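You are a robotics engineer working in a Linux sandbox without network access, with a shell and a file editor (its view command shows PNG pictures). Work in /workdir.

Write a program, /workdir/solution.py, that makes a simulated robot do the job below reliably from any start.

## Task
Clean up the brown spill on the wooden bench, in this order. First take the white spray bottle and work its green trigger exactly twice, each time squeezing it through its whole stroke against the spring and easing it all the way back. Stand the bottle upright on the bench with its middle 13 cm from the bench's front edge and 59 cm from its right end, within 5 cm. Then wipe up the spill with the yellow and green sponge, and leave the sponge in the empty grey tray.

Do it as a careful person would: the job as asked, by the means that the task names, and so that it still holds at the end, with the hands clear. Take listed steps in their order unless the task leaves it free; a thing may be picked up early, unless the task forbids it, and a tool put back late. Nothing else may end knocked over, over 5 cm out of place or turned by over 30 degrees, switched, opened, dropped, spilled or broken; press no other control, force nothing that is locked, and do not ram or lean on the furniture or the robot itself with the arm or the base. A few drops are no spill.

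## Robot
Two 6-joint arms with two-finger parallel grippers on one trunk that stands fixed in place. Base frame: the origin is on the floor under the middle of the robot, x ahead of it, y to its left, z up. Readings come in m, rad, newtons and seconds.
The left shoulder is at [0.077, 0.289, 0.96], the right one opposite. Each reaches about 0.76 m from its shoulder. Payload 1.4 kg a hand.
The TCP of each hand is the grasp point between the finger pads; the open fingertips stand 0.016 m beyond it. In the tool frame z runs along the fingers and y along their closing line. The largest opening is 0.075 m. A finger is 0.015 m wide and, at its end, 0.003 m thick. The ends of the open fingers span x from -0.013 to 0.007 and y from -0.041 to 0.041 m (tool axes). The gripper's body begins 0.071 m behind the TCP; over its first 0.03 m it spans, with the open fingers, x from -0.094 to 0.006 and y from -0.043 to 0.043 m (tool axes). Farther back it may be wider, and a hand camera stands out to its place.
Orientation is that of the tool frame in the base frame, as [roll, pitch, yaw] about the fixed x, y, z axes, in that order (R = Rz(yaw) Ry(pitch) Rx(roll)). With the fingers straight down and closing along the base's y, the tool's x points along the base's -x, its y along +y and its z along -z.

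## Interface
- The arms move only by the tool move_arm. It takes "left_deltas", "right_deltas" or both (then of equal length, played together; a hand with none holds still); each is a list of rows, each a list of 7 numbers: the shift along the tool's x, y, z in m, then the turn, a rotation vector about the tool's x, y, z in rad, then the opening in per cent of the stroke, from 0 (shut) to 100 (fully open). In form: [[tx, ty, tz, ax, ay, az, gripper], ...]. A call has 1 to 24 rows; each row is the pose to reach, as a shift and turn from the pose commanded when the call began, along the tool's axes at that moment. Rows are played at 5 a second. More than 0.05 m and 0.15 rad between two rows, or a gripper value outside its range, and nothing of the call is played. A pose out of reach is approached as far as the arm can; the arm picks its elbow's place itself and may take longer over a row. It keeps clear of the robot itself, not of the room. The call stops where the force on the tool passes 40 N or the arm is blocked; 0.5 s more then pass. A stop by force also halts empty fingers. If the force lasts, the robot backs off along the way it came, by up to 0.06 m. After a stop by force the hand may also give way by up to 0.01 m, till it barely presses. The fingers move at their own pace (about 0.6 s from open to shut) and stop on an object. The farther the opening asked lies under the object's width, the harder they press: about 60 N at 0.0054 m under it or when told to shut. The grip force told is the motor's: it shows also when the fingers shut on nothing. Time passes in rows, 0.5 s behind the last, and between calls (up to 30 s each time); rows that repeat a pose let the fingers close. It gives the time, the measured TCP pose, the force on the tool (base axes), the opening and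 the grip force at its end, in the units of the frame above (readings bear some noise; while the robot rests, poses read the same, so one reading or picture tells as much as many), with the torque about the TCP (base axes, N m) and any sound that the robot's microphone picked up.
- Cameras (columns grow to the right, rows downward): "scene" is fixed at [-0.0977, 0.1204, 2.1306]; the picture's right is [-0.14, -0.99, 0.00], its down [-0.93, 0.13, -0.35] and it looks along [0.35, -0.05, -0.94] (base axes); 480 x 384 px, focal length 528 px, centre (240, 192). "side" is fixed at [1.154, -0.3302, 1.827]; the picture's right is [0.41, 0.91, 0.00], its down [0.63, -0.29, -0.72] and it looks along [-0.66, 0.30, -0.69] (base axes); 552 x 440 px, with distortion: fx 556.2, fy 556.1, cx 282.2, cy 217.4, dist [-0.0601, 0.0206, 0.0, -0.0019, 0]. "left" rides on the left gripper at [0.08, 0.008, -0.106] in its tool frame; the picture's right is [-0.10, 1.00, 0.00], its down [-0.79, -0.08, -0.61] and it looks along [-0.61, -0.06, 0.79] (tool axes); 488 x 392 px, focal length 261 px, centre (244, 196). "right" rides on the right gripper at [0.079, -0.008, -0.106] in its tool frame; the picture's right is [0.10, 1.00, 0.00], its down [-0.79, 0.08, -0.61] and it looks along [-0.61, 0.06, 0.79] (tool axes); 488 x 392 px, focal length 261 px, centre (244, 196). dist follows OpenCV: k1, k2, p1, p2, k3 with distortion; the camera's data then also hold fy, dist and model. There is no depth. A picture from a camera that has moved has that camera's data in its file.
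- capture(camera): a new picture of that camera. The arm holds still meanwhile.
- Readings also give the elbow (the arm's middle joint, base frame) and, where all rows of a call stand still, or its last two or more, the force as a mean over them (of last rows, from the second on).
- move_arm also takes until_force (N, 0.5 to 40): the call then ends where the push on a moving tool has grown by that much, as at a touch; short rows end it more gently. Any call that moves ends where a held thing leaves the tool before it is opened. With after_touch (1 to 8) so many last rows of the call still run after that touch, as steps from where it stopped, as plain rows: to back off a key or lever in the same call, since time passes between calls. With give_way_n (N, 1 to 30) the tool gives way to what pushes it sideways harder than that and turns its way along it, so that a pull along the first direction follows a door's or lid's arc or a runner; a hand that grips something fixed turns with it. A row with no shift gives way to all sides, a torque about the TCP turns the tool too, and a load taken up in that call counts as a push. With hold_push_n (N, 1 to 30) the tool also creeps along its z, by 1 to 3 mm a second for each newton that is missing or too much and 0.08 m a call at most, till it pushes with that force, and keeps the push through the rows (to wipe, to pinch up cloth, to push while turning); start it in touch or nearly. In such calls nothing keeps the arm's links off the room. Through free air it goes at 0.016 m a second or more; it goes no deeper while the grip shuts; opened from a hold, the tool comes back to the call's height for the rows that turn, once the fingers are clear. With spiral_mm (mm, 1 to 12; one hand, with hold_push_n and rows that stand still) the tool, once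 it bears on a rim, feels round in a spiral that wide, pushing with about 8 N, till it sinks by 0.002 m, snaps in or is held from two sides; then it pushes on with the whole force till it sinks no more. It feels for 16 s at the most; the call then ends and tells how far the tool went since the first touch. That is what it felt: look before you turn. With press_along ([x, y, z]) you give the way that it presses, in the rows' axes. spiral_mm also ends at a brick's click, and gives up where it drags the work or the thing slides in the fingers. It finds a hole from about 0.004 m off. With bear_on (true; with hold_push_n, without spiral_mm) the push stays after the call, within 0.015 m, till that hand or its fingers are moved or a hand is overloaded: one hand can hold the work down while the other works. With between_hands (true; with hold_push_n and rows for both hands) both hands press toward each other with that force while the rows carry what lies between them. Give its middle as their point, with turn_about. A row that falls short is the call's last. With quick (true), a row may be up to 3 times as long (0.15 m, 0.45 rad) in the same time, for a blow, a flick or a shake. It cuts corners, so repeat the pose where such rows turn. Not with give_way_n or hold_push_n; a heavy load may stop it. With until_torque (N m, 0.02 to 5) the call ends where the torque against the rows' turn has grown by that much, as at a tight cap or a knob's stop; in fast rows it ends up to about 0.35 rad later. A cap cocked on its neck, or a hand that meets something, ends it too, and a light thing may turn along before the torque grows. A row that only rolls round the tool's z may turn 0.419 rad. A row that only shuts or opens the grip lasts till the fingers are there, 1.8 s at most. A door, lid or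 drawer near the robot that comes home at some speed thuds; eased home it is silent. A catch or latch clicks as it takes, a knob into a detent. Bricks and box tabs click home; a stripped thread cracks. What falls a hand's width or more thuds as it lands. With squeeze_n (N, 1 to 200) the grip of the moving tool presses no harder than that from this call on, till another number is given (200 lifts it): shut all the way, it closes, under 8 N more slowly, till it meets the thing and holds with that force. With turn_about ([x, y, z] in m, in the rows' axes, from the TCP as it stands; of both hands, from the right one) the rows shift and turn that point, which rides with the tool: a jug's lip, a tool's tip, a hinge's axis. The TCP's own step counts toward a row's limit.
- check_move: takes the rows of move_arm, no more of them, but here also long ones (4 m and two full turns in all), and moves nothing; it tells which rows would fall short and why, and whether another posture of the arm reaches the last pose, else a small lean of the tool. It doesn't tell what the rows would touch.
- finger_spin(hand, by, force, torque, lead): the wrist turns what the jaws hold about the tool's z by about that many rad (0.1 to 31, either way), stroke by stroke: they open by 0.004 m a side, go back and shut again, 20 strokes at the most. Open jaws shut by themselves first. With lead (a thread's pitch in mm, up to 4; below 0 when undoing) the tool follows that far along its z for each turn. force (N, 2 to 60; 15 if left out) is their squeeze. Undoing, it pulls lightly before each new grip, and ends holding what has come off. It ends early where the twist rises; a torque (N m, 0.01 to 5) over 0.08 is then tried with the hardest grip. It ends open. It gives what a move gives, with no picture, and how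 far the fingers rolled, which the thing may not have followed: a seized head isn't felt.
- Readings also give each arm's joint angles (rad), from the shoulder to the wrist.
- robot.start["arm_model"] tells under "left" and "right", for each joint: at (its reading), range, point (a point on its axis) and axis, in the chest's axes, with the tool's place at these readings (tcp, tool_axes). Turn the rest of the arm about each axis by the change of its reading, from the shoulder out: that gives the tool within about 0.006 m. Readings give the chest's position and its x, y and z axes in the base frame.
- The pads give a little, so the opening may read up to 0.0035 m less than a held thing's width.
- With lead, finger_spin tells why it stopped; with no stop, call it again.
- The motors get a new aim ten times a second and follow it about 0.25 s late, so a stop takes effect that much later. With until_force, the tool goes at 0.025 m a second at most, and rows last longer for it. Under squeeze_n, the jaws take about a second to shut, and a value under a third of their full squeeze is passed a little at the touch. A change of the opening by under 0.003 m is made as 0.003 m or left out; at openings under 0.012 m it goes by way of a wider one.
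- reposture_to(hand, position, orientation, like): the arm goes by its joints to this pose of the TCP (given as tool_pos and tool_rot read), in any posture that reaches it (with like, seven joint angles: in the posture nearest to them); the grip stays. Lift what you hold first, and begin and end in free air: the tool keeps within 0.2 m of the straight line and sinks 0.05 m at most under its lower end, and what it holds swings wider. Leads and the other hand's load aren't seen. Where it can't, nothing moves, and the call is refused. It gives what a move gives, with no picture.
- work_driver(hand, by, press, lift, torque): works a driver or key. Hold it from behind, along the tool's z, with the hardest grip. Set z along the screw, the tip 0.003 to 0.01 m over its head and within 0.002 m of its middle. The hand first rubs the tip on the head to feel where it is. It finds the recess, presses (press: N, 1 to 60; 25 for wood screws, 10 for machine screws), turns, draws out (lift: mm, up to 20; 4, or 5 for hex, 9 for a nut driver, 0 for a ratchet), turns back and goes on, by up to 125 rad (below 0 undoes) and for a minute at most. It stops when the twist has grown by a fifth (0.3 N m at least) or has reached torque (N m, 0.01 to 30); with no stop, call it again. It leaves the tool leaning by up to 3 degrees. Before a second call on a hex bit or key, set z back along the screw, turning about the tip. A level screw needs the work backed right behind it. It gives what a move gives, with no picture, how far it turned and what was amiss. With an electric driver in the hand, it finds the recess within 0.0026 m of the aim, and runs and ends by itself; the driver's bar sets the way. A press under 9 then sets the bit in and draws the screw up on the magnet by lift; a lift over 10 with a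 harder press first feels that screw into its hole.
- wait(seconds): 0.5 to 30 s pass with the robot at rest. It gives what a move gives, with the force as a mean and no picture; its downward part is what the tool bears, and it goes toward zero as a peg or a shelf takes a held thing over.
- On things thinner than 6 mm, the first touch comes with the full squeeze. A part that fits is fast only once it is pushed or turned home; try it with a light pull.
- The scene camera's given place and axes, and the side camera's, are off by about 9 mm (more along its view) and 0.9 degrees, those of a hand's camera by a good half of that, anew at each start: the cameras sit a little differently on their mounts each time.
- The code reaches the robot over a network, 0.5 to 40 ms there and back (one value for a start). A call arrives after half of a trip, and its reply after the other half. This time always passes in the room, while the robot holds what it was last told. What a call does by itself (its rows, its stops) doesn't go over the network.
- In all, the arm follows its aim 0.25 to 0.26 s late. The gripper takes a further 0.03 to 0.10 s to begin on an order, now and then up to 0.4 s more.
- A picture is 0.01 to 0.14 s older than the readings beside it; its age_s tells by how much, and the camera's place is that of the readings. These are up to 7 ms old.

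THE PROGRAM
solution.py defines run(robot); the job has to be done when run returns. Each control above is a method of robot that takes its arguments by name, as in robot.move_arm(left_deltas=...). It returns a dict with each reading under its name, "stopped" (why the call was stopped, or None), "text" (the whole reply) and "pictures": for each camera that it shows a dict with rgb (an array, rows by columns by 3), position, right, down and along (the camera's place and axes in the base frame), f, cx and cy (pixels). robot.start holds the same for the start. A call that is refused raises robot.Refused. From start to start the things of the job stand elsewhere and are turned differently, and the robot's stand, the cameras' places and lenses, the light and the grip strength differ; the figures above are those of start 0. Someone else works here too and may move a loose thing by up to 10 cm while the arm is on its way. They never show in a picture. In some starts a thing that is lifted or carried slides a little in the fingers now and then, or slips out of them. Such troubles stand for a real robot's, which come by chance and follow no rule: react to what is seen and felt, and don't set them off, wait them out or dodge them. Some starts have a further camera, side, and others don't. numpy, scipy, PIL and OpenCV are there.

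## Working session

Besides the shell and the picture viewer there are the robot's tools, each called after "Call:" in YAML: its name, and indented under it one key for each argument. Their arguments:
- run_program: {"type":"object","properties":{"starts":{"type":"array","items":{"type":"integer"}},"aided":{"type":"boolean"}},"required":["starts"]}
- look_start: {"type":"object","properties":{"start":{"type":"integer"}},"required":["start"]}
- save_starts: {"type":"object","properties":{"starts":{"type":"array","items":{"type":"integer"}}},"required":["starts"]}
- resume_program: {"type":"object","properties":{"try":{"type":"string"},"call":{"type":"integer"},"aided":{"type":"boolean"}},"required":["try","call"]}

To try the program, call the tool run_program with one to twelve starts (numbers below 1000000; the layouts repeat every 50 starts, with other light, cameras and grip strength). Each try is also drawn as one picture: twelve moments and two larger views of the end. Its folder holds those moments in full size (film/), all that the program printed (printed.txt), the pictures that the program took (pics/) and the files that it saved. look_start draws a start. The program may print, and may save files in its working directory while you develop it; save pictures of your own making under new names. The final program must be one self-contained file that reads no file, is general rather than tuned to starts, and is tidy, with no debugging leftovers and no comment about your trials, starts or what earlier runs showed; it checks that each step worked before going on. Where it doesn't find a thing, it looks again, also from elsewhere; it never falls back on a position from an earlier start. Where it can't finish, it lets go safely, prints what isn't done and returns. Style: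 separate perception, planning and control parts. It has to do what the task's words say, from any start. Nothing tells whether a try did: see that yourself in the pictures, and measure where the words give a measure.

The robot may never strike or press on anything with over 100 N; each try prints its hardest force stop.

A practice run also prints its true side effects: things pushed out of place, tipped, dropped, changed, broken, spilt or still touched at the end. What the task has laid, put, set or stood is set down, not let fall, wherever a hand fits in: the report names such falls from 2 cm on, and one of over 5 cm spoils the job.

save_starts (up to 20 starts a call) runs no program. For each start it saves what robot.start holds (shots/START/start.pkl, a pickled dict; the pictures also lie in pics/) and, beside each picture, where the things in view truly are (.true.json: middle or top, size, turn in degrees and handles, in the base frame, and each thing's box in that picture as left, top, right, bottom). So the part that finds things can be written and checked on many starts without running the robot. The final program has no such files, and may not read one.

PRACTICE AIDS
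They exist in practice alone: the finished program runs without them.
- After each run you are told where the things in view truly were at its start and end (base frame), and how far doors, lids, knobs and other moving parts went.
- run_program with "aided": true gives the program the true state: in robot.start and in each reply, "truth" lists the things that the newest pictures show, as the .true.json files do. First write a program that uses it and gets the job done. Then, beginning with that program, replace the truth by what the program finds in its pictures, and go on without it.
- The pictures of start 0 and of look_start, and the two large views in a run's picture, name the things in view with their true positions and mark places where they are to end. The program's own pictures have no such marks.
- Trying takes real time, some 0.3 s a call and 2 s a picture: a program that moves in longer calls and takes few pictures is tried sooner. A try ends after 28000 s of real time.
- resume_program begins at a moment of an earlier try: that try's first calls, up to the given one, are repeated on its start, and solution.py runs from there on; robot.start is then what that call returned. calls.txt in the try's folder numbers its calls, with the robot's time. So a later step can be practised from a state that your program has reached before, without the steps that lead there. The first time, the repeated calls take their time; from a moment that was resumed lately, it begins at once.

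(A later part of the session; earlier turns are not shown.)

Call:
run_program:
  starts: [3292,3298,3342,3348,3300,3301,3302,3303,3304,3305,3306,3307]

```text
start 3292: the program ran to its end; ended at 335 s after 174 calls; force stops 0; side effects: none; picture: runs/079_start3292/film.png
truly, at the start (base frame, m): spray bottle trigger middle [0.503, -0.18, 0.945], turned to -0.0 degrees (shut 0.0, open 20.0); spray bottle middle [0.536, -0.164, 0.855], turned 25.0 degrees; bench front strip top [0.5, 0.05, 0.72], turned -90.0 degrees; sponge middle [0.587, 0.143, 0.736]; fittings tray middle [0.505, 0.429, 0.742], turned -180.0 degrees
truly, at the end (base frame, m): spray bottle trigger middle [0.515, -0.226, 0.945], turned to -0.0 degrees (shut 0.0, open 20.0); spray bottle middle [0.497, -0.258, 0.855], turned -120.0 degrees; bench front strip top [0.5, 0.05, 0.72], turned -90.0 degrees; sponge middle [0.502, 0.435, 0.74]; fittings tray middle [0.505, 0.429, 0.742], turned -180.0 degrees
truly, parts that move: spray bottle trigger turns from 0 (shut) to 20 (open) degrees: -0 at the start, -0 to 20 on the way, -0 at the end; screwdriver reverse button slides from 0 (shut) to 3 (open) mm: -0 at the start, -0 to -0 on the way, -0 at the end; screwdriver forward button slides from 0 (shut) to 3 (open) mm: -0 at the start, -0 to -0 on the way, -0 at the end; screwdriver bit holder turns from 0 (shut) to 360 (open) degrees: 0 at the start, 0 to 0 on the way, 0 at the end
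The job is done.

start 3298: the program ran to its end; ended at 240 s after 125 calls; force stops 0; side effects: none; picture: runs/079_start3298/film.png
truly, at the start (base frame, m): spray bottle trigger middle [0.597, -0.145, 0.945], turned to -0.0 degrees (shut 0.0, open 20.0); spray bottle middle [0.563, -0.131, 0.855], turned 157.0 degrees; bench front strip top [0.5, 0.1, 0.72], turned -90.0 degrees; sponge middle [0.557, 0.187, 0.736]; fittings tray middle [0.512, 0.34, 0.742], turned 72.0 degrees
truly, at the end (base frame, m): spray bottle trigger middle [0.502, -0.18, 0.945], turned to -0.0 degrees (shut 0.0, open 20.0); spray bottle middle [0.484, -0.211, 0.855], turned -120.0 degrees; bench front strip top [0.5, 0.1, 0.72], turned -90.0 degrees; sponge middle [0.519, 0.339, 0.74]; fittings tray middle [0.512, 0.34, 0.742], turned 72.0 degrees
truly, parts that move: spray bottle trigger turns from 0 (shut) to 20 (open) degrees: -0 at the start, -0 to 20 on the way, -0 at the end; screwdriver reverse button slides from 0 (shut) to 3 (open) mm: -0 at the start, -0 to -0 on the way, -0 at the end; screwdriver forward button slides from 0 (shut) to 3 (open) mm: -0 at the start, -0 to -0 on the way, -0 at the end; screwdriver bit holder turns from 0 (shut) to 360 (open) degrees: 0 at the start, 0 to 0 on the way, 0 at the end
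The job is done.

start 3342: the program ran to its end; ended at 330 s after 170 calls; force stops 0; side effects: none; picture: runs/079_start3342/film.png
truly, at the start (base frame, m): spray bottle trigger middle [0.503, -0.18, 0.945], turned to -0.0 degrees (shut 0.0, open 20.0); spray bottle middle [0.536, -0.164, 0.855], turned 25.0 degrees; bench front strip top [0.5, 0.05, 0.72], turned -90.0 degrees; sponge middle [0.587, 0.143, 0.736]; fittings tray middle [0.505, 0.429, 0.742], turned -180.0 degrees
truly, at the end (base frame, m): spray bottle trigger middle [0.513, -0.224, 0.945], turned to -0.0 degrees (shut 0.0, open 20.0); spray bottle middle [0.494, -0.255, 0.855], turned -121.0 degrees; bench front strip top [0.5, 0.05, 0.72], turned -90.0 degrees; sponge middle [0.501, 0.442, 0.74]; fittings tray middle [0.504, 0.429, 0.742], turned -180.0 degrees
truly, parts that move: spray bottle trigger turns from 0 (shut) to 20 (open) degrees: -0 at the start, -0 to 20 on the way, -0 at the end; screwdriver reverse button slides from 0 (shut) to 3 (open) mm: -0 at the start, -0 to -0 on the way, -0 at the end; screwdriver forward button slides from 0 (shut) to 3 (open) mm: -0 at the start, -0 to -0 on the way, -0 at the end; screwdriver bit holder turns from 0 (shut) to 360 (open) degrees: 0 at the start, 0 to 0 on the way, 0 at the end
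The job is done.

start 3348: the program ran to its end; ended at 234 s after 123 calls; force stops 0; side effects: none; picture: runs/079_start3348/film.png
truly, at the start (base frame, m): spray bottle trigger middle [0.597, -0.145, 0.945], turned to -0.0 degrees (shut 0.0, open 20.0); spray bottle middle [0.563, -0.131, 0.855], turned 157.0 degrees; bench front strip top [0.5, 0.1, 0.72], turned -90.0 degrees; sponge middle [0.557, 0.187, 0.736]; fittings tray middle [0.512, 0.34, 0.742], turned 72.0 degrees
truly, at the end (base frame, m): spray bottle trigger middle [0.504, -0.179, 0.945], turned to -0.0 degrees (shut 0.0, open 20.0); spray bottle middle [0.486, -0.21, 0.855], turned -120.0 degrees; bench front strip top [0.5, 0.1, 0.72], turned -90.0 degrees; sponge middle [0.517, 0.34, 0.74]; fittings tray middle [0.512, 0.34, 0.742], turned 72.0 degrees
truly, parts that move: spray bottle trigger turns from 0 (shut) to 20 (open) degrees: -0 at the start, -0 to 20 on the way, -0 at the end; screwdriver reverse button slides from 0 (shut) to 3 (open) mm: -0 at the start, -0 to -0 on the way, -0 at the end; screwdriver forward button slides from 0 (shut) to 3 (open) mm: -0 at the start, -0 to -0 on the way, -0 at the end; screwdriver bit holder turns from 0 (shut) to 360 (open) degrees: 0 at the start, 0 to 0 on the way, 0 at the end
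The job is done.

start 3300: the program ran to its end; ended at 293 s after 156 calls; force stops 0; side effects: none; picture: runs/079_start3300/film.png
truly, at the start (base frame, m): spray bottle trigger middle [0.394, -0.169, 0.945], turned to -0.0 degrees (shut 0.0, open 20.0); spray bottle middle [0.403, -0.133, 0.855], turned 75.0 degrees; bench front strip top [0.45, 0.05, 0.72], turned -90.0 degrees; sponge middle [0.386, 0.132, 0.736]; fittings tray middle [0.397, 0.394, 0.742], turned -121.0 degrees
truly, at the end (base frame, m): spray bottle trigger middle [0.457, -0.235, 0.945], turned to -0.0 degrees (shut 0.0, open 20.0); spray bottle middle [0.439, -0.266, 0.855], turned -121.0 degrees; bench front strip top [0.45, 0.05, 0.72], turned -90.0 degrees; sponge middle [0.398, 0.395, 0.74]; fittings tray middle [0.397, 0.394, 0.742], turned -121.0 degrees
truly, parts that move: spray bottle trigger turns from 0 (shut) to 20 (open) degrees: -0 at the start, -0 to 20 on the way, -0 at the end; screwdriver reverse button slides from 0 (shut) to 3 (open) mm: -0 at the start, -0 to -0 on the way, -0 at the end; screwdriver forward button slides from 0 (shut) to 3 (open) mm: -0 at the start, -0 to -0 on the way, -0 at the end; screwdriver bit holder turns from 0 (shut) to 360 (open) degrees: 0 at the start, 0 to 0 on the way, 0 at the end
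The job is done.

start 3301: the program ran to its end; ended at 241 s after 129 calls; force stops 0; side effects: none; picture: runs/079_start3301/film.png
truly, at the start (base frame, m): spray bottle trigger middle [0.59, -0.19, 0.945], turned to -0.0 degrees (shut 0.0, open 20.0); spray bottle middle [0.563, -0.214, 0.855], turned -139.0 degrees; bench front strip top [0.5, 0.0, 0.72], turned -90.0 degrees; sponge middle [0.521, 0.062, 0.736]; fittings tray middle [0.528, 0.36, 0.742], turned 64.0 degrees
truly, at the end (base frame, m): spray bottle trigger middle [0.503, -0.282, 0.945], turned to -0.0 degrees (shut 0.0, open 20.0); spray bottle middle [0.479, -0.31, 0.855], turned -130.0 degrees; bench front strip top [0.5, 0.0, 0.72], turned -90.0 degrees; sponge middle [0.527, 0.361, 0.74]; fittings tray middle [0.528, 0.36, 0.742], turned 64.0 degrees
truly, parts that move: spray bottle trigger turns from 0 (shut) to 20 (open) degrees: -0 at the start, -0 to 20 on the way, -0 at the end; screwdriver reverse button slides from 0 (shut) to 3 (open) mm: -0 at the start, -0 to -0 on the way, -0 at the end; screwdriver forward button slides from 0 (shut) to 3 (open) mm: -0 at the start, -0 to -0 on the way, -0 at the end; screwdriver bit holder turns from 0 (shut) to 360 (open) degrees: 0 at the start, 0 to 0 on the way, 0 at the end
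The job is done.

start 3302: the program ran to its end; ended at 281 s after 142 calls; force stops 0; side effects: none; picture: runs/079_start3302/film.png
truly, at the start (base frame, m): spray bottle trigger middle [0.441, -0.16, 0.945], turned to -0.0 degrees (shut 0.0, open 20.0); spray bottle middle [0.431, -0.124, 0.855], turned 106.0 degrees; bench front strip top [0.5, 0.1, 0.72], turned -90.0 degrees; sponge middle [0.409, 0.168, 0.736]; fittings tray middle [0.505, 0.352, 0.742], turned -43.0 degrees; screwdriver battery middle [0.721, 0.36, 0.741], turned 8.0 degrees
truly, at the end (base frame, m): spray bottle trigger middle [0.503, -0.184, 0.945], turned to -0.0 degrees (shut 0.0, open 20.0); spray bottle middle [0.484, -0.216, 0.855], turned -120.0 degrees; bench front strip top [0.5, 0.1, 0.72], turned -90.0 degrees; sponge middle [0.503, 0.356, 0.74]; fittings tray middle [0.505, 0.352, 0.742], turned -43.0 degrees
truly, parts that move: spray bottle trigger turns from 0 (shut) to 20 (open) degrees: -0 at the start, -0 to 20 on the way, -0 at the end; screwdriver reverse button slides from 0 (shut) to 3 (open) mm: -0 at the start, -0 to -0 on the way, -0 at the end; screwdriver forward button slides from 0 (shut) to 3 (open) mm: -0 at the start, -0 to -0 on the way, -0 at the end; screwdriver bit holder turns from 0 (shut) to 360 (open) degrees: 0 at the start, 0 to 0 on the way, 0 at the end
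The job is done.

start 3303: the program ran to its end; ended at 282 s after 152 calls; force stops 0; side effects: none; picture: runs/079_start3303/film.png
truly, at the start (base frame, m): spray bottle trigger middle [0.437, -0.211, 0.945], turned to -0.0 degrees (shut 0.0, open 20.0); spray bottle middle [0.419, -0.178, 0.855], turned 118.0 degrees; bench front strip top [0.5, 0.0, 0.72], turned -90.0 degrees; sponge middle [0.449, 0.125, 0.736]; fittings tray middle [0.457, 0.337, 0.742], turned -60.0 degrees
truly, at the end (base frame, m): spray bottle trigger middle [0.502, -0.28, 0.945], turned to -0.0 degrees (shut 0.0, open 20.0); spray bottle middle [0.479, -0.309, 0.855], turned -129.0 degrees; bench front strip top [0.5, 0.0, 0.72], turned -90.0 degrees; sponge middle [0.458, 0.338, 0.74]; fittings tray middle [0.457, 0.337, 0.742], turned -60.0 degrees
truly, parts that move: spray bottle trigger turns from 0 (shut) to 20 (open) degrees: -0 at the start, -0 to 20 on the way, -0 at the end; screwdriver reverse button slides from 0 (shut) to 3 (open) mm: -0 at the start, -0 to -0 on the way, -0 at the end; screwdriver bit holder turns from 0 (shut) to 360 (open) degrees: 0 at the start, 0 to 0 on the way, 0 at the end; screwdriver forward button slides from 0 (shut) to 3 (open) mm: -0 at the start, -0 to -0 on the way, -0 at the end
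The job is done.

start 3304: the program ran to its end; ended at 246 s after 126 calls; force stops 0; side effects: none; picture: runs/079_start3304/film.png
truly, at the start (base frame, m): spray bottle trigger middle [0.586, -0.101, 0.945], turned to -0.0 degrees (shut 0.0, open 20.0); spray bottle middle [0.554, -0.12, 0.855], turned -150.0 degrees; bench front strip top [0.5, 0.1, 0.72], turned -90.0 degrees; sponge middle [0.412, 0.192, 0.736]; fittings tray middle [0.538, 0.422, 0.742], turned -73.0 degrees
truly, at the end (base frame, m): spray bottle trigger middle [0.511, -0.176, 0.945], turned to -0.0 degrees (shut 0.0, open 20.0); spray bottle middle [0.492, -0.208, 0.855], turned -121.0 degrees; bench front strip top [0.5, 0.1, 0.72], turned -90.0 degrees; sponge middle [0.54, 0.425, 0.74]; fittings tray middle [0.538, 0.422, 0.742], turned -73.0 degrees
truly, parts that move: spray bottle trigger turns from 0 (shut) to 20 (open) degrees: -0 at the start, -0 to 20 on the way, -0 at the end; screwdriver reverse button slides from 0 (shut) to 3 (open) mm: -0 at the start, -0 to -0 on the way, -0 at the end; screwdriver forward button slides from 0 (shut) to 3 (open) mm: -0 at the start, -0 to -0 on the way, -0 at the end; screwdriver bit holder turns from 0 (shut) to 360 (open) degrees: 0 at the start, 0 to 0 on the way, 0 at the end
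The job is done.

start 3305: the program ran to its end; ended at 321 s after 167 calls; force stops 0; side effects: none; picture: runs/079_start3305/film.png
truly, at the start (base frame, m): spray bottle trigger middle [0.58, -0.123, 0.945], turned to -0.0 degrees (shut 0.0, open 20.0); spray bottle middle [0.616, -0.12, 0.855], turned 5.0 degrees; bench front strip top [0.55, 0.1, 0.72], turned -90.0 degrees; sponge middle [0.517, 0.186, 0.736]; fittings tray middle [0.498, 0.448, 0.742], turned 153.0 degrees
truly, at the end (base frame, m): spray bottle trigger middle [0.572, -0.18, 0.945], turned to -0.0 degrees (shut 0.0, open 20.0); spray bottle middle [0.549, -0.208, 0.855], turned -130.0 degrees; bench front strip top [0.55, 0.1, 0.72], turned -90.0 degrees; sponge middle [0.496, 0.453, 0.74]; fittings tray middle [0.497, 0.448, 0.742], turned 153.0 degrees
truly, parts that move: spray bottle trigger turns from 0 (shut) to 20 (open) degrees: -0 at the start, -0 to 20 on the way, -0 at the end; screwdriver reverse button slides from 0 (shut) to 3 (open) mm: -0 at the start, -0 to -0 on the way, -0 at the end; screwdriver forward button slides from 0 (shut) to 3 (open) mm: -0 at the start, -0 to -0 on the way, -0 at the end; screwdriver bit holder turns from 0 (shut) to 360 (open) degrees: 0 at the start, 0 to 0 on the way, 0 at the end
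The job is done.

start 3306: the program ran to its end; ended at 285 s after 147 calls; force stops 0; side effects: none; picture: runs/079_start3306/film.png
truly, at the start (base frame, m): spray bottle trigger middle [0.509, -0.151, 0.945], turned to -0.0 degrees (shut 0.0, open 20.0); spray bottle middle [0.507, -0.115, 0.855], turned 93.0 degrees; bench front strip top [0.55, 0.05, 0.72], turned -90.0 degrees; sponge middle [0.563, 0.111, 0.736]; fittings tray middle [0.615, 0.383, 0.742], turned -31.0 degrees
truly, at the end (base frame, m): spray bottle trigger middle [0.565, -0.233, 0.945], turned to -0.0 degrees (shut 0.0, open 20.0); spray bottle middle [0.541, -0.261, 0.855], turned -131.0 degrees; bench front strip top [0.55, 0.05, 0.72], turned -90.0 degrees; sponge middle [0.615, 0.389, 0.74]; fittings tray middle [0.612, 0.383, 0.742], turned -31.0 degrees
truly, parts that move: spray bottle trigger turns from 0 (shut) to 20 (open) degrees: -0 at the start, -0 to 20 on the way, -0 at the end; screwdriver reverse button slides from 0 (shut) to 3 (open) mm: -0 at the start, -0 to -0 on the way, -0 at the end; screwdriver forward button slides from 0 (shut) to 3 (open) mm: -0 at the start, -0 to -0 on the way, -0 at the end; screwdriver bit holder turns from 0 (shut) to 360 (open) degrees: 0 at the start, 0 to 0 on the way, 0 at the end
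The job is done.

start 3307: the program ran to its end; ended at 287 s after 154 calls; force stops 0; side effects: none; picture: runs/079_start3307/film.png
truly, at the start (base frame, m): spray bottle trigger middle [0.446, -0.161, 0.945], turned to -0.0 degrees (shut 0.0, open 20.0); spray bottle middle [0.468, -0.132, 0.855], turned 52.0 degrees; bench front strip top [0.45, 0.05, 0.72], turned -90.0 degrees; sponge middle [0.386, 0.15, 0.736]; fittings tray middle [0.379, 0.283, 0.742], turned -92.0 degrees
truly, at the end (base frame, m): spray bottle trigger middle [0.462, -0.232, 0.945], turned to -0.0 degrees (shut 0.0, open 20.0); spray bottle middle [0.443, -0.263, 0.855], turned -120.0 degrees; bench front strip top [0.45, 0.05, 0.72], turned -90.0 degrees; sponge middle [0.393, 0.282, 0.74]; fittings tray middle [0.379, 0.283, 0.742], turned -92.0 degrees
truly, parts that move: spray bottle trigger turns from 0 (shut) to 20 (open) degrees: -0 at the start, -0 to 20 on the way, -0 at the end; screwdriver reverse button slides from 0 (shut) to 3 (open) mm: -0 at the start, -0 to -0 on the way, -0 at the end; screwdriver forward button slides from 0 (shut) to 3 (open) mm: -0 at the start, -0 to -0 on the way, -0 at the end; screwdriver bit holder turns from 0 (shut) to 360 (open) degrees: 0 at the start, 0 to 0 on the way, 0 at the end
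   # 146 left hand out of reach, approached as far as the arm can: row 7 (row 7: the arm would meet the robot's body; short by 0.014 m and 0.035 rad)
   # 148 left hand out of reach, approached as far as the arm can: row 2 (row 2: the arm would meet the robot's body; short by 0.014 m and 0.017 rad)
The job is done.
```

```bash
cd /workdir; ls; wc -l src/*.py; cat build.sh; ls runs | tail -5
```

```text
an3.py
build.sh
calib.py
col.py
crop.py
dev.py
devwrap.py
e1.py
e10.py
e11.py
e12.py
e2.py
e3.py
e4.py
e5.py
e6.py
e7.py
e8.py
e9.py
ed.py
faults.py
fbuild.sh
final_049.py
final_071.py
kin.py
lg.py
lib.py
lib_final.py
lint.py
mont.py
mp.py
nv.py
ov.py
pics
probe1.py
probe2.py
probe3.py
probe4.py
probe5.py
probe6.py
reach.py
reach2.py
replay.py
runs
shots
slips.pkl
solution.py
src
src_029
src_045
src_048
src_070
start0
summ.py
t1.py
t10.py
t11.py
t12.py
t13.py
t14.py
t15.py
t16.py
t17.py
t18.py
t19.py
t2.py
t20.py
t21.py
t22.py
t23.py
t24.py
t25.py
t26.py
t27.py
t28.py
t29.py
t3.py
t30.py
t31.py
t32.py
t33.py
t34.py
t35.py
t36.py
t37.py
t38.py
t39.py
t4.py
t40.py
t41.py
t42.py
t43.py
t44.py
t45.py
t46.py
t47.py
t48.py
t49.py
t5.py
t50.py
t51.py
t52.py
t6.py
t60.py
t61.py
t62.py
t63.py
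t64.py
t65.py
t66.py
t67.py
t68.py
t69.py
t7.py
t70.py
t71.py
t72.py
t8.py
t9.py
tips.pkl
tips.py
tips2.py
v
zoom.py
  130 src/a_head.py
  652 src/b_see.py
  444 src/c_plan.py
  183 src/d_ctl.py
  491 src/e_job.py
 1900 total
#!/bin/bash
cd /workdir; cat src/a_head.py src/b_see.py src/c_plan.py src/d_ctl.py src/e_job.py > solution.py
[ "$1" = final ] || cat devwrap.py >> solution.py
python -c "import ast;ast.parse(open('solution.py').read())"
079_start3305
079_start3306
079_start3307
079_start3342
079_start3348
```

```bash
cd /workdir; ./build.sh final; python lint.py; cat src/a_head.py; sed -n 1,330p src/b_see.py
```

```text
unused def run 1883
unused arg far_to_near _eye
"""Clean up a spill: spray twice, stand the bottle aside, wipe, and put the sponge in the tray.

The right hand holds the bottle by its head while the left hand pinches the trigger against the
collar. The left hand then wipes. Things are located by fitting their shapes to the pictures of
the hand cameras, always once more from close by before they are touched.

Parts: geometry, perception, planning, control, the job.
"""

import collections
import contextlib
import itertools
from dataclasses import dataclass
from functools import cached_property

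import cv2
import numpy as np
from scipy.spatial.transform import Rotation

BENCH_Z = 0.72
GOAL_FROM_FRONT = 0.13
GOAL_FROM_RIGHT = 0.59
STROKES = 2
MAX_OPENING = 0.075
EMPTY = 0.004       # fingers that shut further than this hold nothing
UP = np.array([0.0, 0.0, 1.0])
rad = np.radians


class Trouble(Exception):
    """A step cannot be finished."""


class Setback(Trouble):
    """A step went wrong in a way that a new attempt can mend."""


class Shortfall(Setback):
    """A hand did not get all the way to its goal."""


# ======================================================================================
# Geometry
# ======================================================================================


def norm(vector):
    return float(np.linalg.norm(vector))


def wrap(angle, period=2 * np.pi):
    return (angle + period / 2) % period - period / 2


def along(heading):
    """The level unit vector with this heading."""
    return np.array([np.cos(heading), np.sin(heading), 0.0])


def heading_of(vector):
    return float(np.arctan2(vector[1], vector[0]))


def on_bench(point, height=0.0):
    return np.array([point[0], point[1], BENCH_Z + height])


def turn(rotation_vector):
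    return cv2.Rodrigues(np.asarray(rotation_vector, float))[0]


def turn_vector(matrix):
    return Rotation.from_matrix(matrix).as_rotvec()


@dataclass(frozen=True, eq=False)
class Pose:
    """A place and an orientation; the columns of R are the frame's axes."""

    p: np.ndarray
    R: np.ndarray

    @staticmethod
    def upright(point, heading):
        """A thing that stands at this point with its x axis along the heading."""
        return Pose(np.asarray(point, float), turn(heading * UP))

    @staticmethod
    def tool(point, heading, dip):
        """A hand whose fingers point along the heading, dip below level and close level."""
        z = along(heading) * np.cos(dip) - UP * np.sin(dip)
        y = along(heading + np.pi / 2)
        return Pose(np.asarray(point, float), np.column_stack([np.cross(y, z), y, z]))

    def __matmul__(self, other):
        return Pose(self.p + self.R @ other.p, self.R @ other.R)

    def inverse(self):
        return Pose(-self.R.T @ self.p, self.R.T)

    def apply(self, points):
        return np.asarray(points) @ self.R.T + self.p

    def shifted(self, shift):
        return Pose(self.p + shift, self.R)

    def backed(self, distance):
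        """Drawn back along its own z axis."""
        return self.shifted(-distance * self.R[:, 2])

    def towards(self, other, share):
        swing = turn(share * turn_vector(other.R @ self.R.T))
        return Pose(self.p + share * (other.p - self.p), swing @ self.R)

    def gap(self, other):
        """Distance and angle to another pose."""
        return norm(other.p - self.p), norm(turn_vector(other.R @ self.R.T))

    @property
    def heading(self):
        return heading_of(self.R[:, 0])

    @property
    def lean(self):
        return float(np.arccos(np.clip(self.R[2, 2], -1, 1)))


ORIGIN = Pose(np.zeros(3), np.eye(3))


# ======================================================================================
# Perception
# ======================================================================================

# ---- Pictures ----

WOOD_WARMTH = 0.32      # log(red / blue) in neutral light


def ramp(values, low, high):
    return np.clip((values - low) / (high - low), 0, 1).astype(np.float32)


def blur(image, sigma):
    return cv2.GaussianBlur(image, (0, 0), sigma)


def close_gaps(mask):
    return cv2.morphologyEx(mask, cv2.MORPH_CLOSE, np.ones((5, 5), np.uint8))


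def blobs(mask, least_area):
    """The connected patches of a mask as arrays of (column, row), the largest first."""
    _, labels, stats, _ = cv2.connectedComponentsWithStats(mask.astype(np.uint8))
    areas = stats[:, cv2.CC_STAT_AREA]
    keep = [i for i in np.argsort(-areas) if i > 0 and areas[i] >= least_area]
    return [np.argwhere(labels == i)[:, ::-1] for i in keep]


def fill_hull(image, pixels, value):
    corners = np.round(np.clip(pixels, -20000, 20000) * 16).astype(np.int32)
    cv2.fillConvexPoly(image, cv2.convexHull(corners), value, cv2.LINE_8, 4)


def camera_pose(picture):
    axes = np.column_stack([picture["right"], picture["down"], picture["along"]])
    return Pose(np.array(picture["position"], float), Rotation.from_matrix(axes).as_matrix())


def true_colours(rgb, gains):
    """Without the camera's cast; overexposed wood gets back the red that its warmth suggests."""
    red, green, blue = cv2.split(np.float32(rgb) * np.float32(gains))
    warmth = (green + 8) / (blue + 8)
    share = ramp(np.float32(rgb[..., 0]), 240, 252) * ramp(warmth, 1.75, 1.55)
    return cv2.merge([red + share * np.maximum(green * np.sqrt(warmth) - red, 0), green, blue])


class View:
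    """A picture with the pose of its camera, whose axes are right, down and along."""

    def __init__(self, picture, pose, gains=1.0):
        self.rgb = true_colours(np.asarray(picture["rgb"]), gains)
        self.pose = pose
        self.focal = float(picture["f"])
        self.centre = np.array([picture["cx"], picture["cy"]]) - 0.5
        self.clear = np.ones(self.rgb.shape[:2], np.float32)

    def project(self, points):
        local = (np.asarray(points) - self.pose.p) @ self.pose.R
        return local[..., :2] / np.maximum(local[..., 2:], 0.01) * self.focal + self.centre

    def ray(self, pixel):
        return self.pose.R @ np.append((pixel - self.centre) / self.focal, 1.0)

    def at_height(self, pixel, z):
        """Where this pixel's ray meets a level plane, or None."""
        ray = self.ray(pixel)
        reach = (z - self.pose.p[2]) / ray[2]
        return self.pose.p + reach * ray if 0.03 < reach < 1.0 else None

    def pixels_per_metre(self, point):
        return self.focal / max((point - self.pose.p) @ self.pose.R[:, 2], 0.03)

    def hide(self, corners):
        """Disregard what lies behind a convex body."""
        fill_hull(self.clear, self.project(corners), 0.0)

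    def hide_beyond(self, point, direction):
        """Disregard what is seen past an edge that has the bench on its right."""
        normal = np.cross(direction, point - self.pose.p) @ self.pose.R
        rows, columns = np.indices(self.clear.shape)
        offset = normal[2] * self.focal - normal[:2] @ self.centre
        self.clear *= normal[0] * columns + normal[1] * rows + offset < 0

    @cached_property
    def chroma(self):
        """log(red / green) and log(green / blue): colour without brightness."""
        red, green, blue = cv2.split(np.log(blur(self.rgb, 0.7) + 8))
        return red - green, green - blue

    @cached_property
    def warmth(self):
        return self.chroma[0] + self.chroma[1]

    def on_wood(self, image, usual):
        """The median over the bench's wood, or its usual value if none is in view."""
        wood = image[(self.warmth > 0.18) & (self.warmth < 0.5) & (self.rgb[..., 1] > 70)]
        return float(np.median(wood)) if len(wood) > 500 else usual

    @cached_property
    def cast(self):
        """The warmth that the light adds to all colours, as the wood shows it."""
        return self.on_wood(self.warmth, WOOD_WARMTH) - WOOD_WARMTH

    @cached_property
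    def brightness(self):
        """Relative to the bench's wood."""
        level = blur(self.rgb[..., 1], 0.7)
        return level / self.on_wood(level, 170.0)

    @cached_property
    def green(self):
        """The share of each pixel that is green: at a rim, relative to the green beside it."""
        red, green, blue = cv2.split(blur(self.rgb, 0.5))
        sure = (green - np.maximum(red, blue)) / (green + 20) > 0.14
        excess = green - (red + blue) / 2
        beside = cv2.dilate(excess * sure, np.ones((5, 5), np.uint8))
        rim = ramp(excess / np.maximum(beside, 1), 0.2, 0.8) * (beside > 0)
        return np.maximum(rim, cv2.erode(np.uint8(sure), np.ones((3, 3), np.uint8)))

    @cached_property
    def yellow(self):
        redder, less_blue = self.chroma
        return ramp(less_blue - redder, 0.30, 0.50) * ramp(redder, -0.2, -0.1)

    @cached_property
    def foam(self):
        """Either of the sponge's colours; its green pales where it is seen at a slant."""
        red, green, blue = cv2.split(blur(self.rgb, 1.5))
        pale_green = ramp((green - np.maximum(red, blue)) / (green + 20), 0.05, 0.09)
        return close_gaps(np.maximum.reduce([self.green, pale_green, self.yellow]))

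    @cached_property
    def white(self):
        return ramp(np.abs(self.chroma).sum(0), 0.26, 0.18) * ramp(self.brightness, 0.3, 0.45)

    @cached_property
    def grey(self):
        colour = np.abs(np.subtract(self.chroma, self.cast / 2)).sum(0)
        return ramp(colour, 0.27, 0.20) * ramp(self.brightness, 1.2, 1.0)


class TopView:
    """A level patch seen from straight above: rows run along its x, columns along its y."""

    def __init__(self, view, centre, half_size, cell=0.002, heading=0.0):
        self.cell = cell
        x, y = np.meshgrid(*(np.arange(-half, half, cell) for half in half_size), indexing="ij")
        self.points = Pose.upright(centre, heading).apply(np.dstack([x, y, 0 * x]))
        self.pixels = view.project(self.points).astype(np.float32)
        self.seen = self.sample(view.clear) > 0.99

    def sample(self, image):
        return cv2.remap(image, self.pixels, None, cv2.INTER_LINEAR)

    def places(self, cells):
        return self.points[cells[:, 1], cells[:, 0]]

    def mean_beside(self, values, rows, columns):
        """For each cell, the mean in a box at these offsets from it; NaN if mostly unseen."""
        reach = np.abs([rows, columns]).max()
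        box = np.zeros((2 * reach + 1,) * 2, np.float32)
        box[reach + rows[0]:reach + rows[1], reach + columns[0]:reach + columns[1]] = 1
        total, count = (cv2.filter2D(np.float32(image), -1, box, borderType=cv2.BORDER_CONSTANT)
                        for image in (values * self.seen, self.seen))
        return np.where(count > 0.45 * box.sum(), total / np.maximum(count, 1), np.nan)


# ---- Shapes: convex parts that are coloured, or plain and only hide what is behind them ----


@dataclass
class Part:
    corners: np.ndarray
    coloured: bool

    def far_to_near(self, _eye):
        return [self]


@dataclass
class Split:
    """Two groups of parts with a plane between them, which settles which hides the other."""

    normal: tuple
    offset: float
    behind: object
    ahead: object

    def far_to_near(self, eye):
        order = (self.behind, self.ahead)
        far, near = order if eye @ self.normal > self.offset else order[::-1]
        return far.far_to_near(eye) + near.far_to_near(eye)


@dataclass
class Shape:
    parts: object
    centre: tuple
    radius: float


def slab(profile, width, coloured):
    """A profile in x and z, drawn out along y."""
    corners = [(x, y, z) for x, z in profile for y in (-width / 2, width / 2)]
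    return Part(np.array(corners), coloured)


def rounded(length, width, radius, z):
    """The outline of a level rectangle with round corners."""
    angles = np.repeat(np.arange(4) * np.pi / 2, 5) + np.tile(np.linspace(0, np.pi / 2, 5), 4)
    quarters = np.repeat([(1, 1), (-1, 1), (-1, -1), (1, -1)], 5, axis=0)
    outline = quarters * (length / 2 - radius, width / 2 - radius)
    outline += radius * np.column_stack([np.cos(angles), np.sin(angles)])
    return np.column_stack([outline, np.full(len(outline), z)])


def block(length, width, radius, bottom, top, coloured):
    return Part(np.vstack([rounded(length, width, radius, z) for z in (bottom, top)]), coloured)


def cylinder(radius, bottom, top, coloured):
    return block(2 * radius, 2 * radius, radius, bottom, top, coloured)


def bottle_shape():
    """The bottle from its shoulder up, green parts coloured. Origin: its foot; x: the nozzle."""
    x_axis, z_axis = (1, 0, 0), (0, 0, 1)
    shoulder = np.vstack([rounded(0.07, 0.04, 0.02, 0.14), rounded(0.03, 0.03, 0.015, 0.18)])
    neck = Split(z_axis, 0.18, Part(shoulder, False), cylinder(0.0155, 0.18, 0.2056, False))
    cap = Split(z_axis, 0.2235, cylinder(0.0163, 0.2056, 0.2235, True),
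                cylinder(0.010, 0.2235, 0.237, True))
    trigger = Split(
        z_axis, 0.22,
        slab([(0.0408, 0.22), (0.0478, 0.22), (0.044, 0.1997), (0.0398, 0.1997)], 0.012, True),
        slab([(0.040, 0.246), (0.0334, 0.244), (0.0408, 0.22), (0.0478, 0.22)], 0.012, True))
    under_head = Split(x_axis, 0.03, Split(z_axis, 0.2056, neck, cap), trigger)
    head = slab([(-0.018, 0.235), (0.005, 0.236), (0.046, 0.2476), (0.046, 0.27), (-0.018, 0.27)],
                0.025, False)
    tail = slab([(-0.018, 0.235), (-0.018, 0.27), (-0.026, 0.268), (-0.033, 0.26),
                 (-0.044, 0.228), (-0.039, 0.224)], 0.025, False)
    nozzle = slab([(0.046, 0.251), (0.059, 0.251), (0.059, 0.266), (0.046, 0.266)], 0.015, True)
    middle = Split((-0.28, 0, 1), 0.2346, under_head, head)
    parts = Split(x_axis, 0.046, Split(x_axis, -0.018, tail, middle), nozzle)
    return Shape(parts, (0.012, 0, 0.228), 0.075)


BOTTLE = bottle_shape()
BOTTLE_MIDDLE = np.array([0.005, 0.0, 0.135])
COLLAR = np.array([0.0, 0.0, 0.216])
SPONGE_SIZE = np.array([0.09, 0.06, 0.032])
SPONGE = Shape(block(0.09, 0.06, 0.008, 0.0, 0.032, True), (0, 0, 0.016), 0.085)
TRAY_SIZE = np.array([0.15, 0.11, 0.045])
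TRAY = Shape(Part(np.vstack([rounded(0.136, 0.096, 0.008, 0.0), rounded(0.15, 0.11, 0.008, 0.042),
                             rounded(0.15, 0.11, 0.008, 0.045)]), True), (0, 0, 0.022), 0.135)


# ---- Fitting a shape to a colour mask ----


class Fitter:
    """Compares a shape with a mask, in a square cut-out around a place."""

    FINE = 3

    def __init__(self, view, mask, shape, place, size=110):
        self.view, self.shape = view, shape
        span = 2 * shape.radius * view.pixels_per_metre(place)
        self.size = int(min(size, span))
        self.zoom = self.size / span
        self.corner = view.project(place) - span / 2
        self.metres_per_cell = 2 * shape.radius / self.size
        self.mask = self.cut(mask)
        self.clear = (self.cut(view.clear) > 0.99).astype(np.float32)

    def cut(self, image):
        shift = -self.corner * self.zoom
        matrix = np.array([[self.zoom, 0, shift[0]], [0, self.zoom, shift[1]]])
        return cv2.warpAffine(blur(image, 0.35 / self.zoom), matrix, (self.size, self.size))

    def draw(self, pose, coloured=True):
        canvas = np.zeros((self.size * self.FINE,) * 2, np.uint8)
        for part in self.shape.parts.far_to_near(pose.inverse().apply(self.view.pose.p)):
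            cells = (self.view.project(pose.apply(part.corners)) - self.corner) * self.zoom
            fill_hull(canvas, (cells + 0.5) * self.FINE - 0.5, 255 * (part.coloured == coloured))
        small = cv2.resize(canvas, (self.size, self.size), interpolation=cv2.INTER_AREA)
        return small * self.clear / 255

    def refine(self, guess, spread, blurs):
        """The best pose near the guess; spread is its uncertainty (3 shifts, 3 turns)."""
        pivot = guess.apply(self.shape.centre)

        def moved(change):
            swing = turn(change[3:])
            return Pose(pivot + change[:3] + swing @ (guess.p - pivot), swing @ guess.R)

        steps = self.metres_per_cell * np.repeat([0.7, 1.5 / self.shape.radius], 3)
        prior = 1 / np.square(spread)
        change = np.zeros(6)
        for sigma in blurs:
            def drawn(offset):
                return blur(self.draw(moved(change + offset)), sigma).ravel()

            error = blur(self.mask * self.clear, sigma).ravel() - drawn(0)
            slopes = np.array([(drawn(e) - drawn(-e)) / (2 * e.sum()) for e in np.diag(steps)])
            weighted = slopes * 0.2 * sigma / (1 + (error / 0.3) ** 2)
            change += np.linalg.solve(weighted @ slopes.T + np.diag(prior),
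                                      weighted @ error - prior * change)
        return moved(change)

    def judge(self, pose):
        drawn = self.draw(pose)
        rim = cv2.dilate(drawn, np.ones((7, 7), np.uint8)) * self.clear
        shared = np.minimum(drawn, self.mask).sum()
        overlap = shared / max(np.maximum(drawn, self.mask * rim).sum(), 1.0)
        return Sighting(pose, overlap, (2 * shared - drawn.sum()) * self.metres_per_cell ** 2)

    def best_fit(self, guesses, spread, blurs):
        return best_of(self.judge(self.refine(guess, spread, blurs)) for guess in guesses)


@dataclass
class Sighting:
    pose: Pose
    overlap: float      # of shape and mask, 0 to 1
    evidence: float     # area that agrees less area that does not, in square metres


def best_of(sightings):
    return max(filter(None, sightings), key=lambda found: found.overlap, default=None)
```

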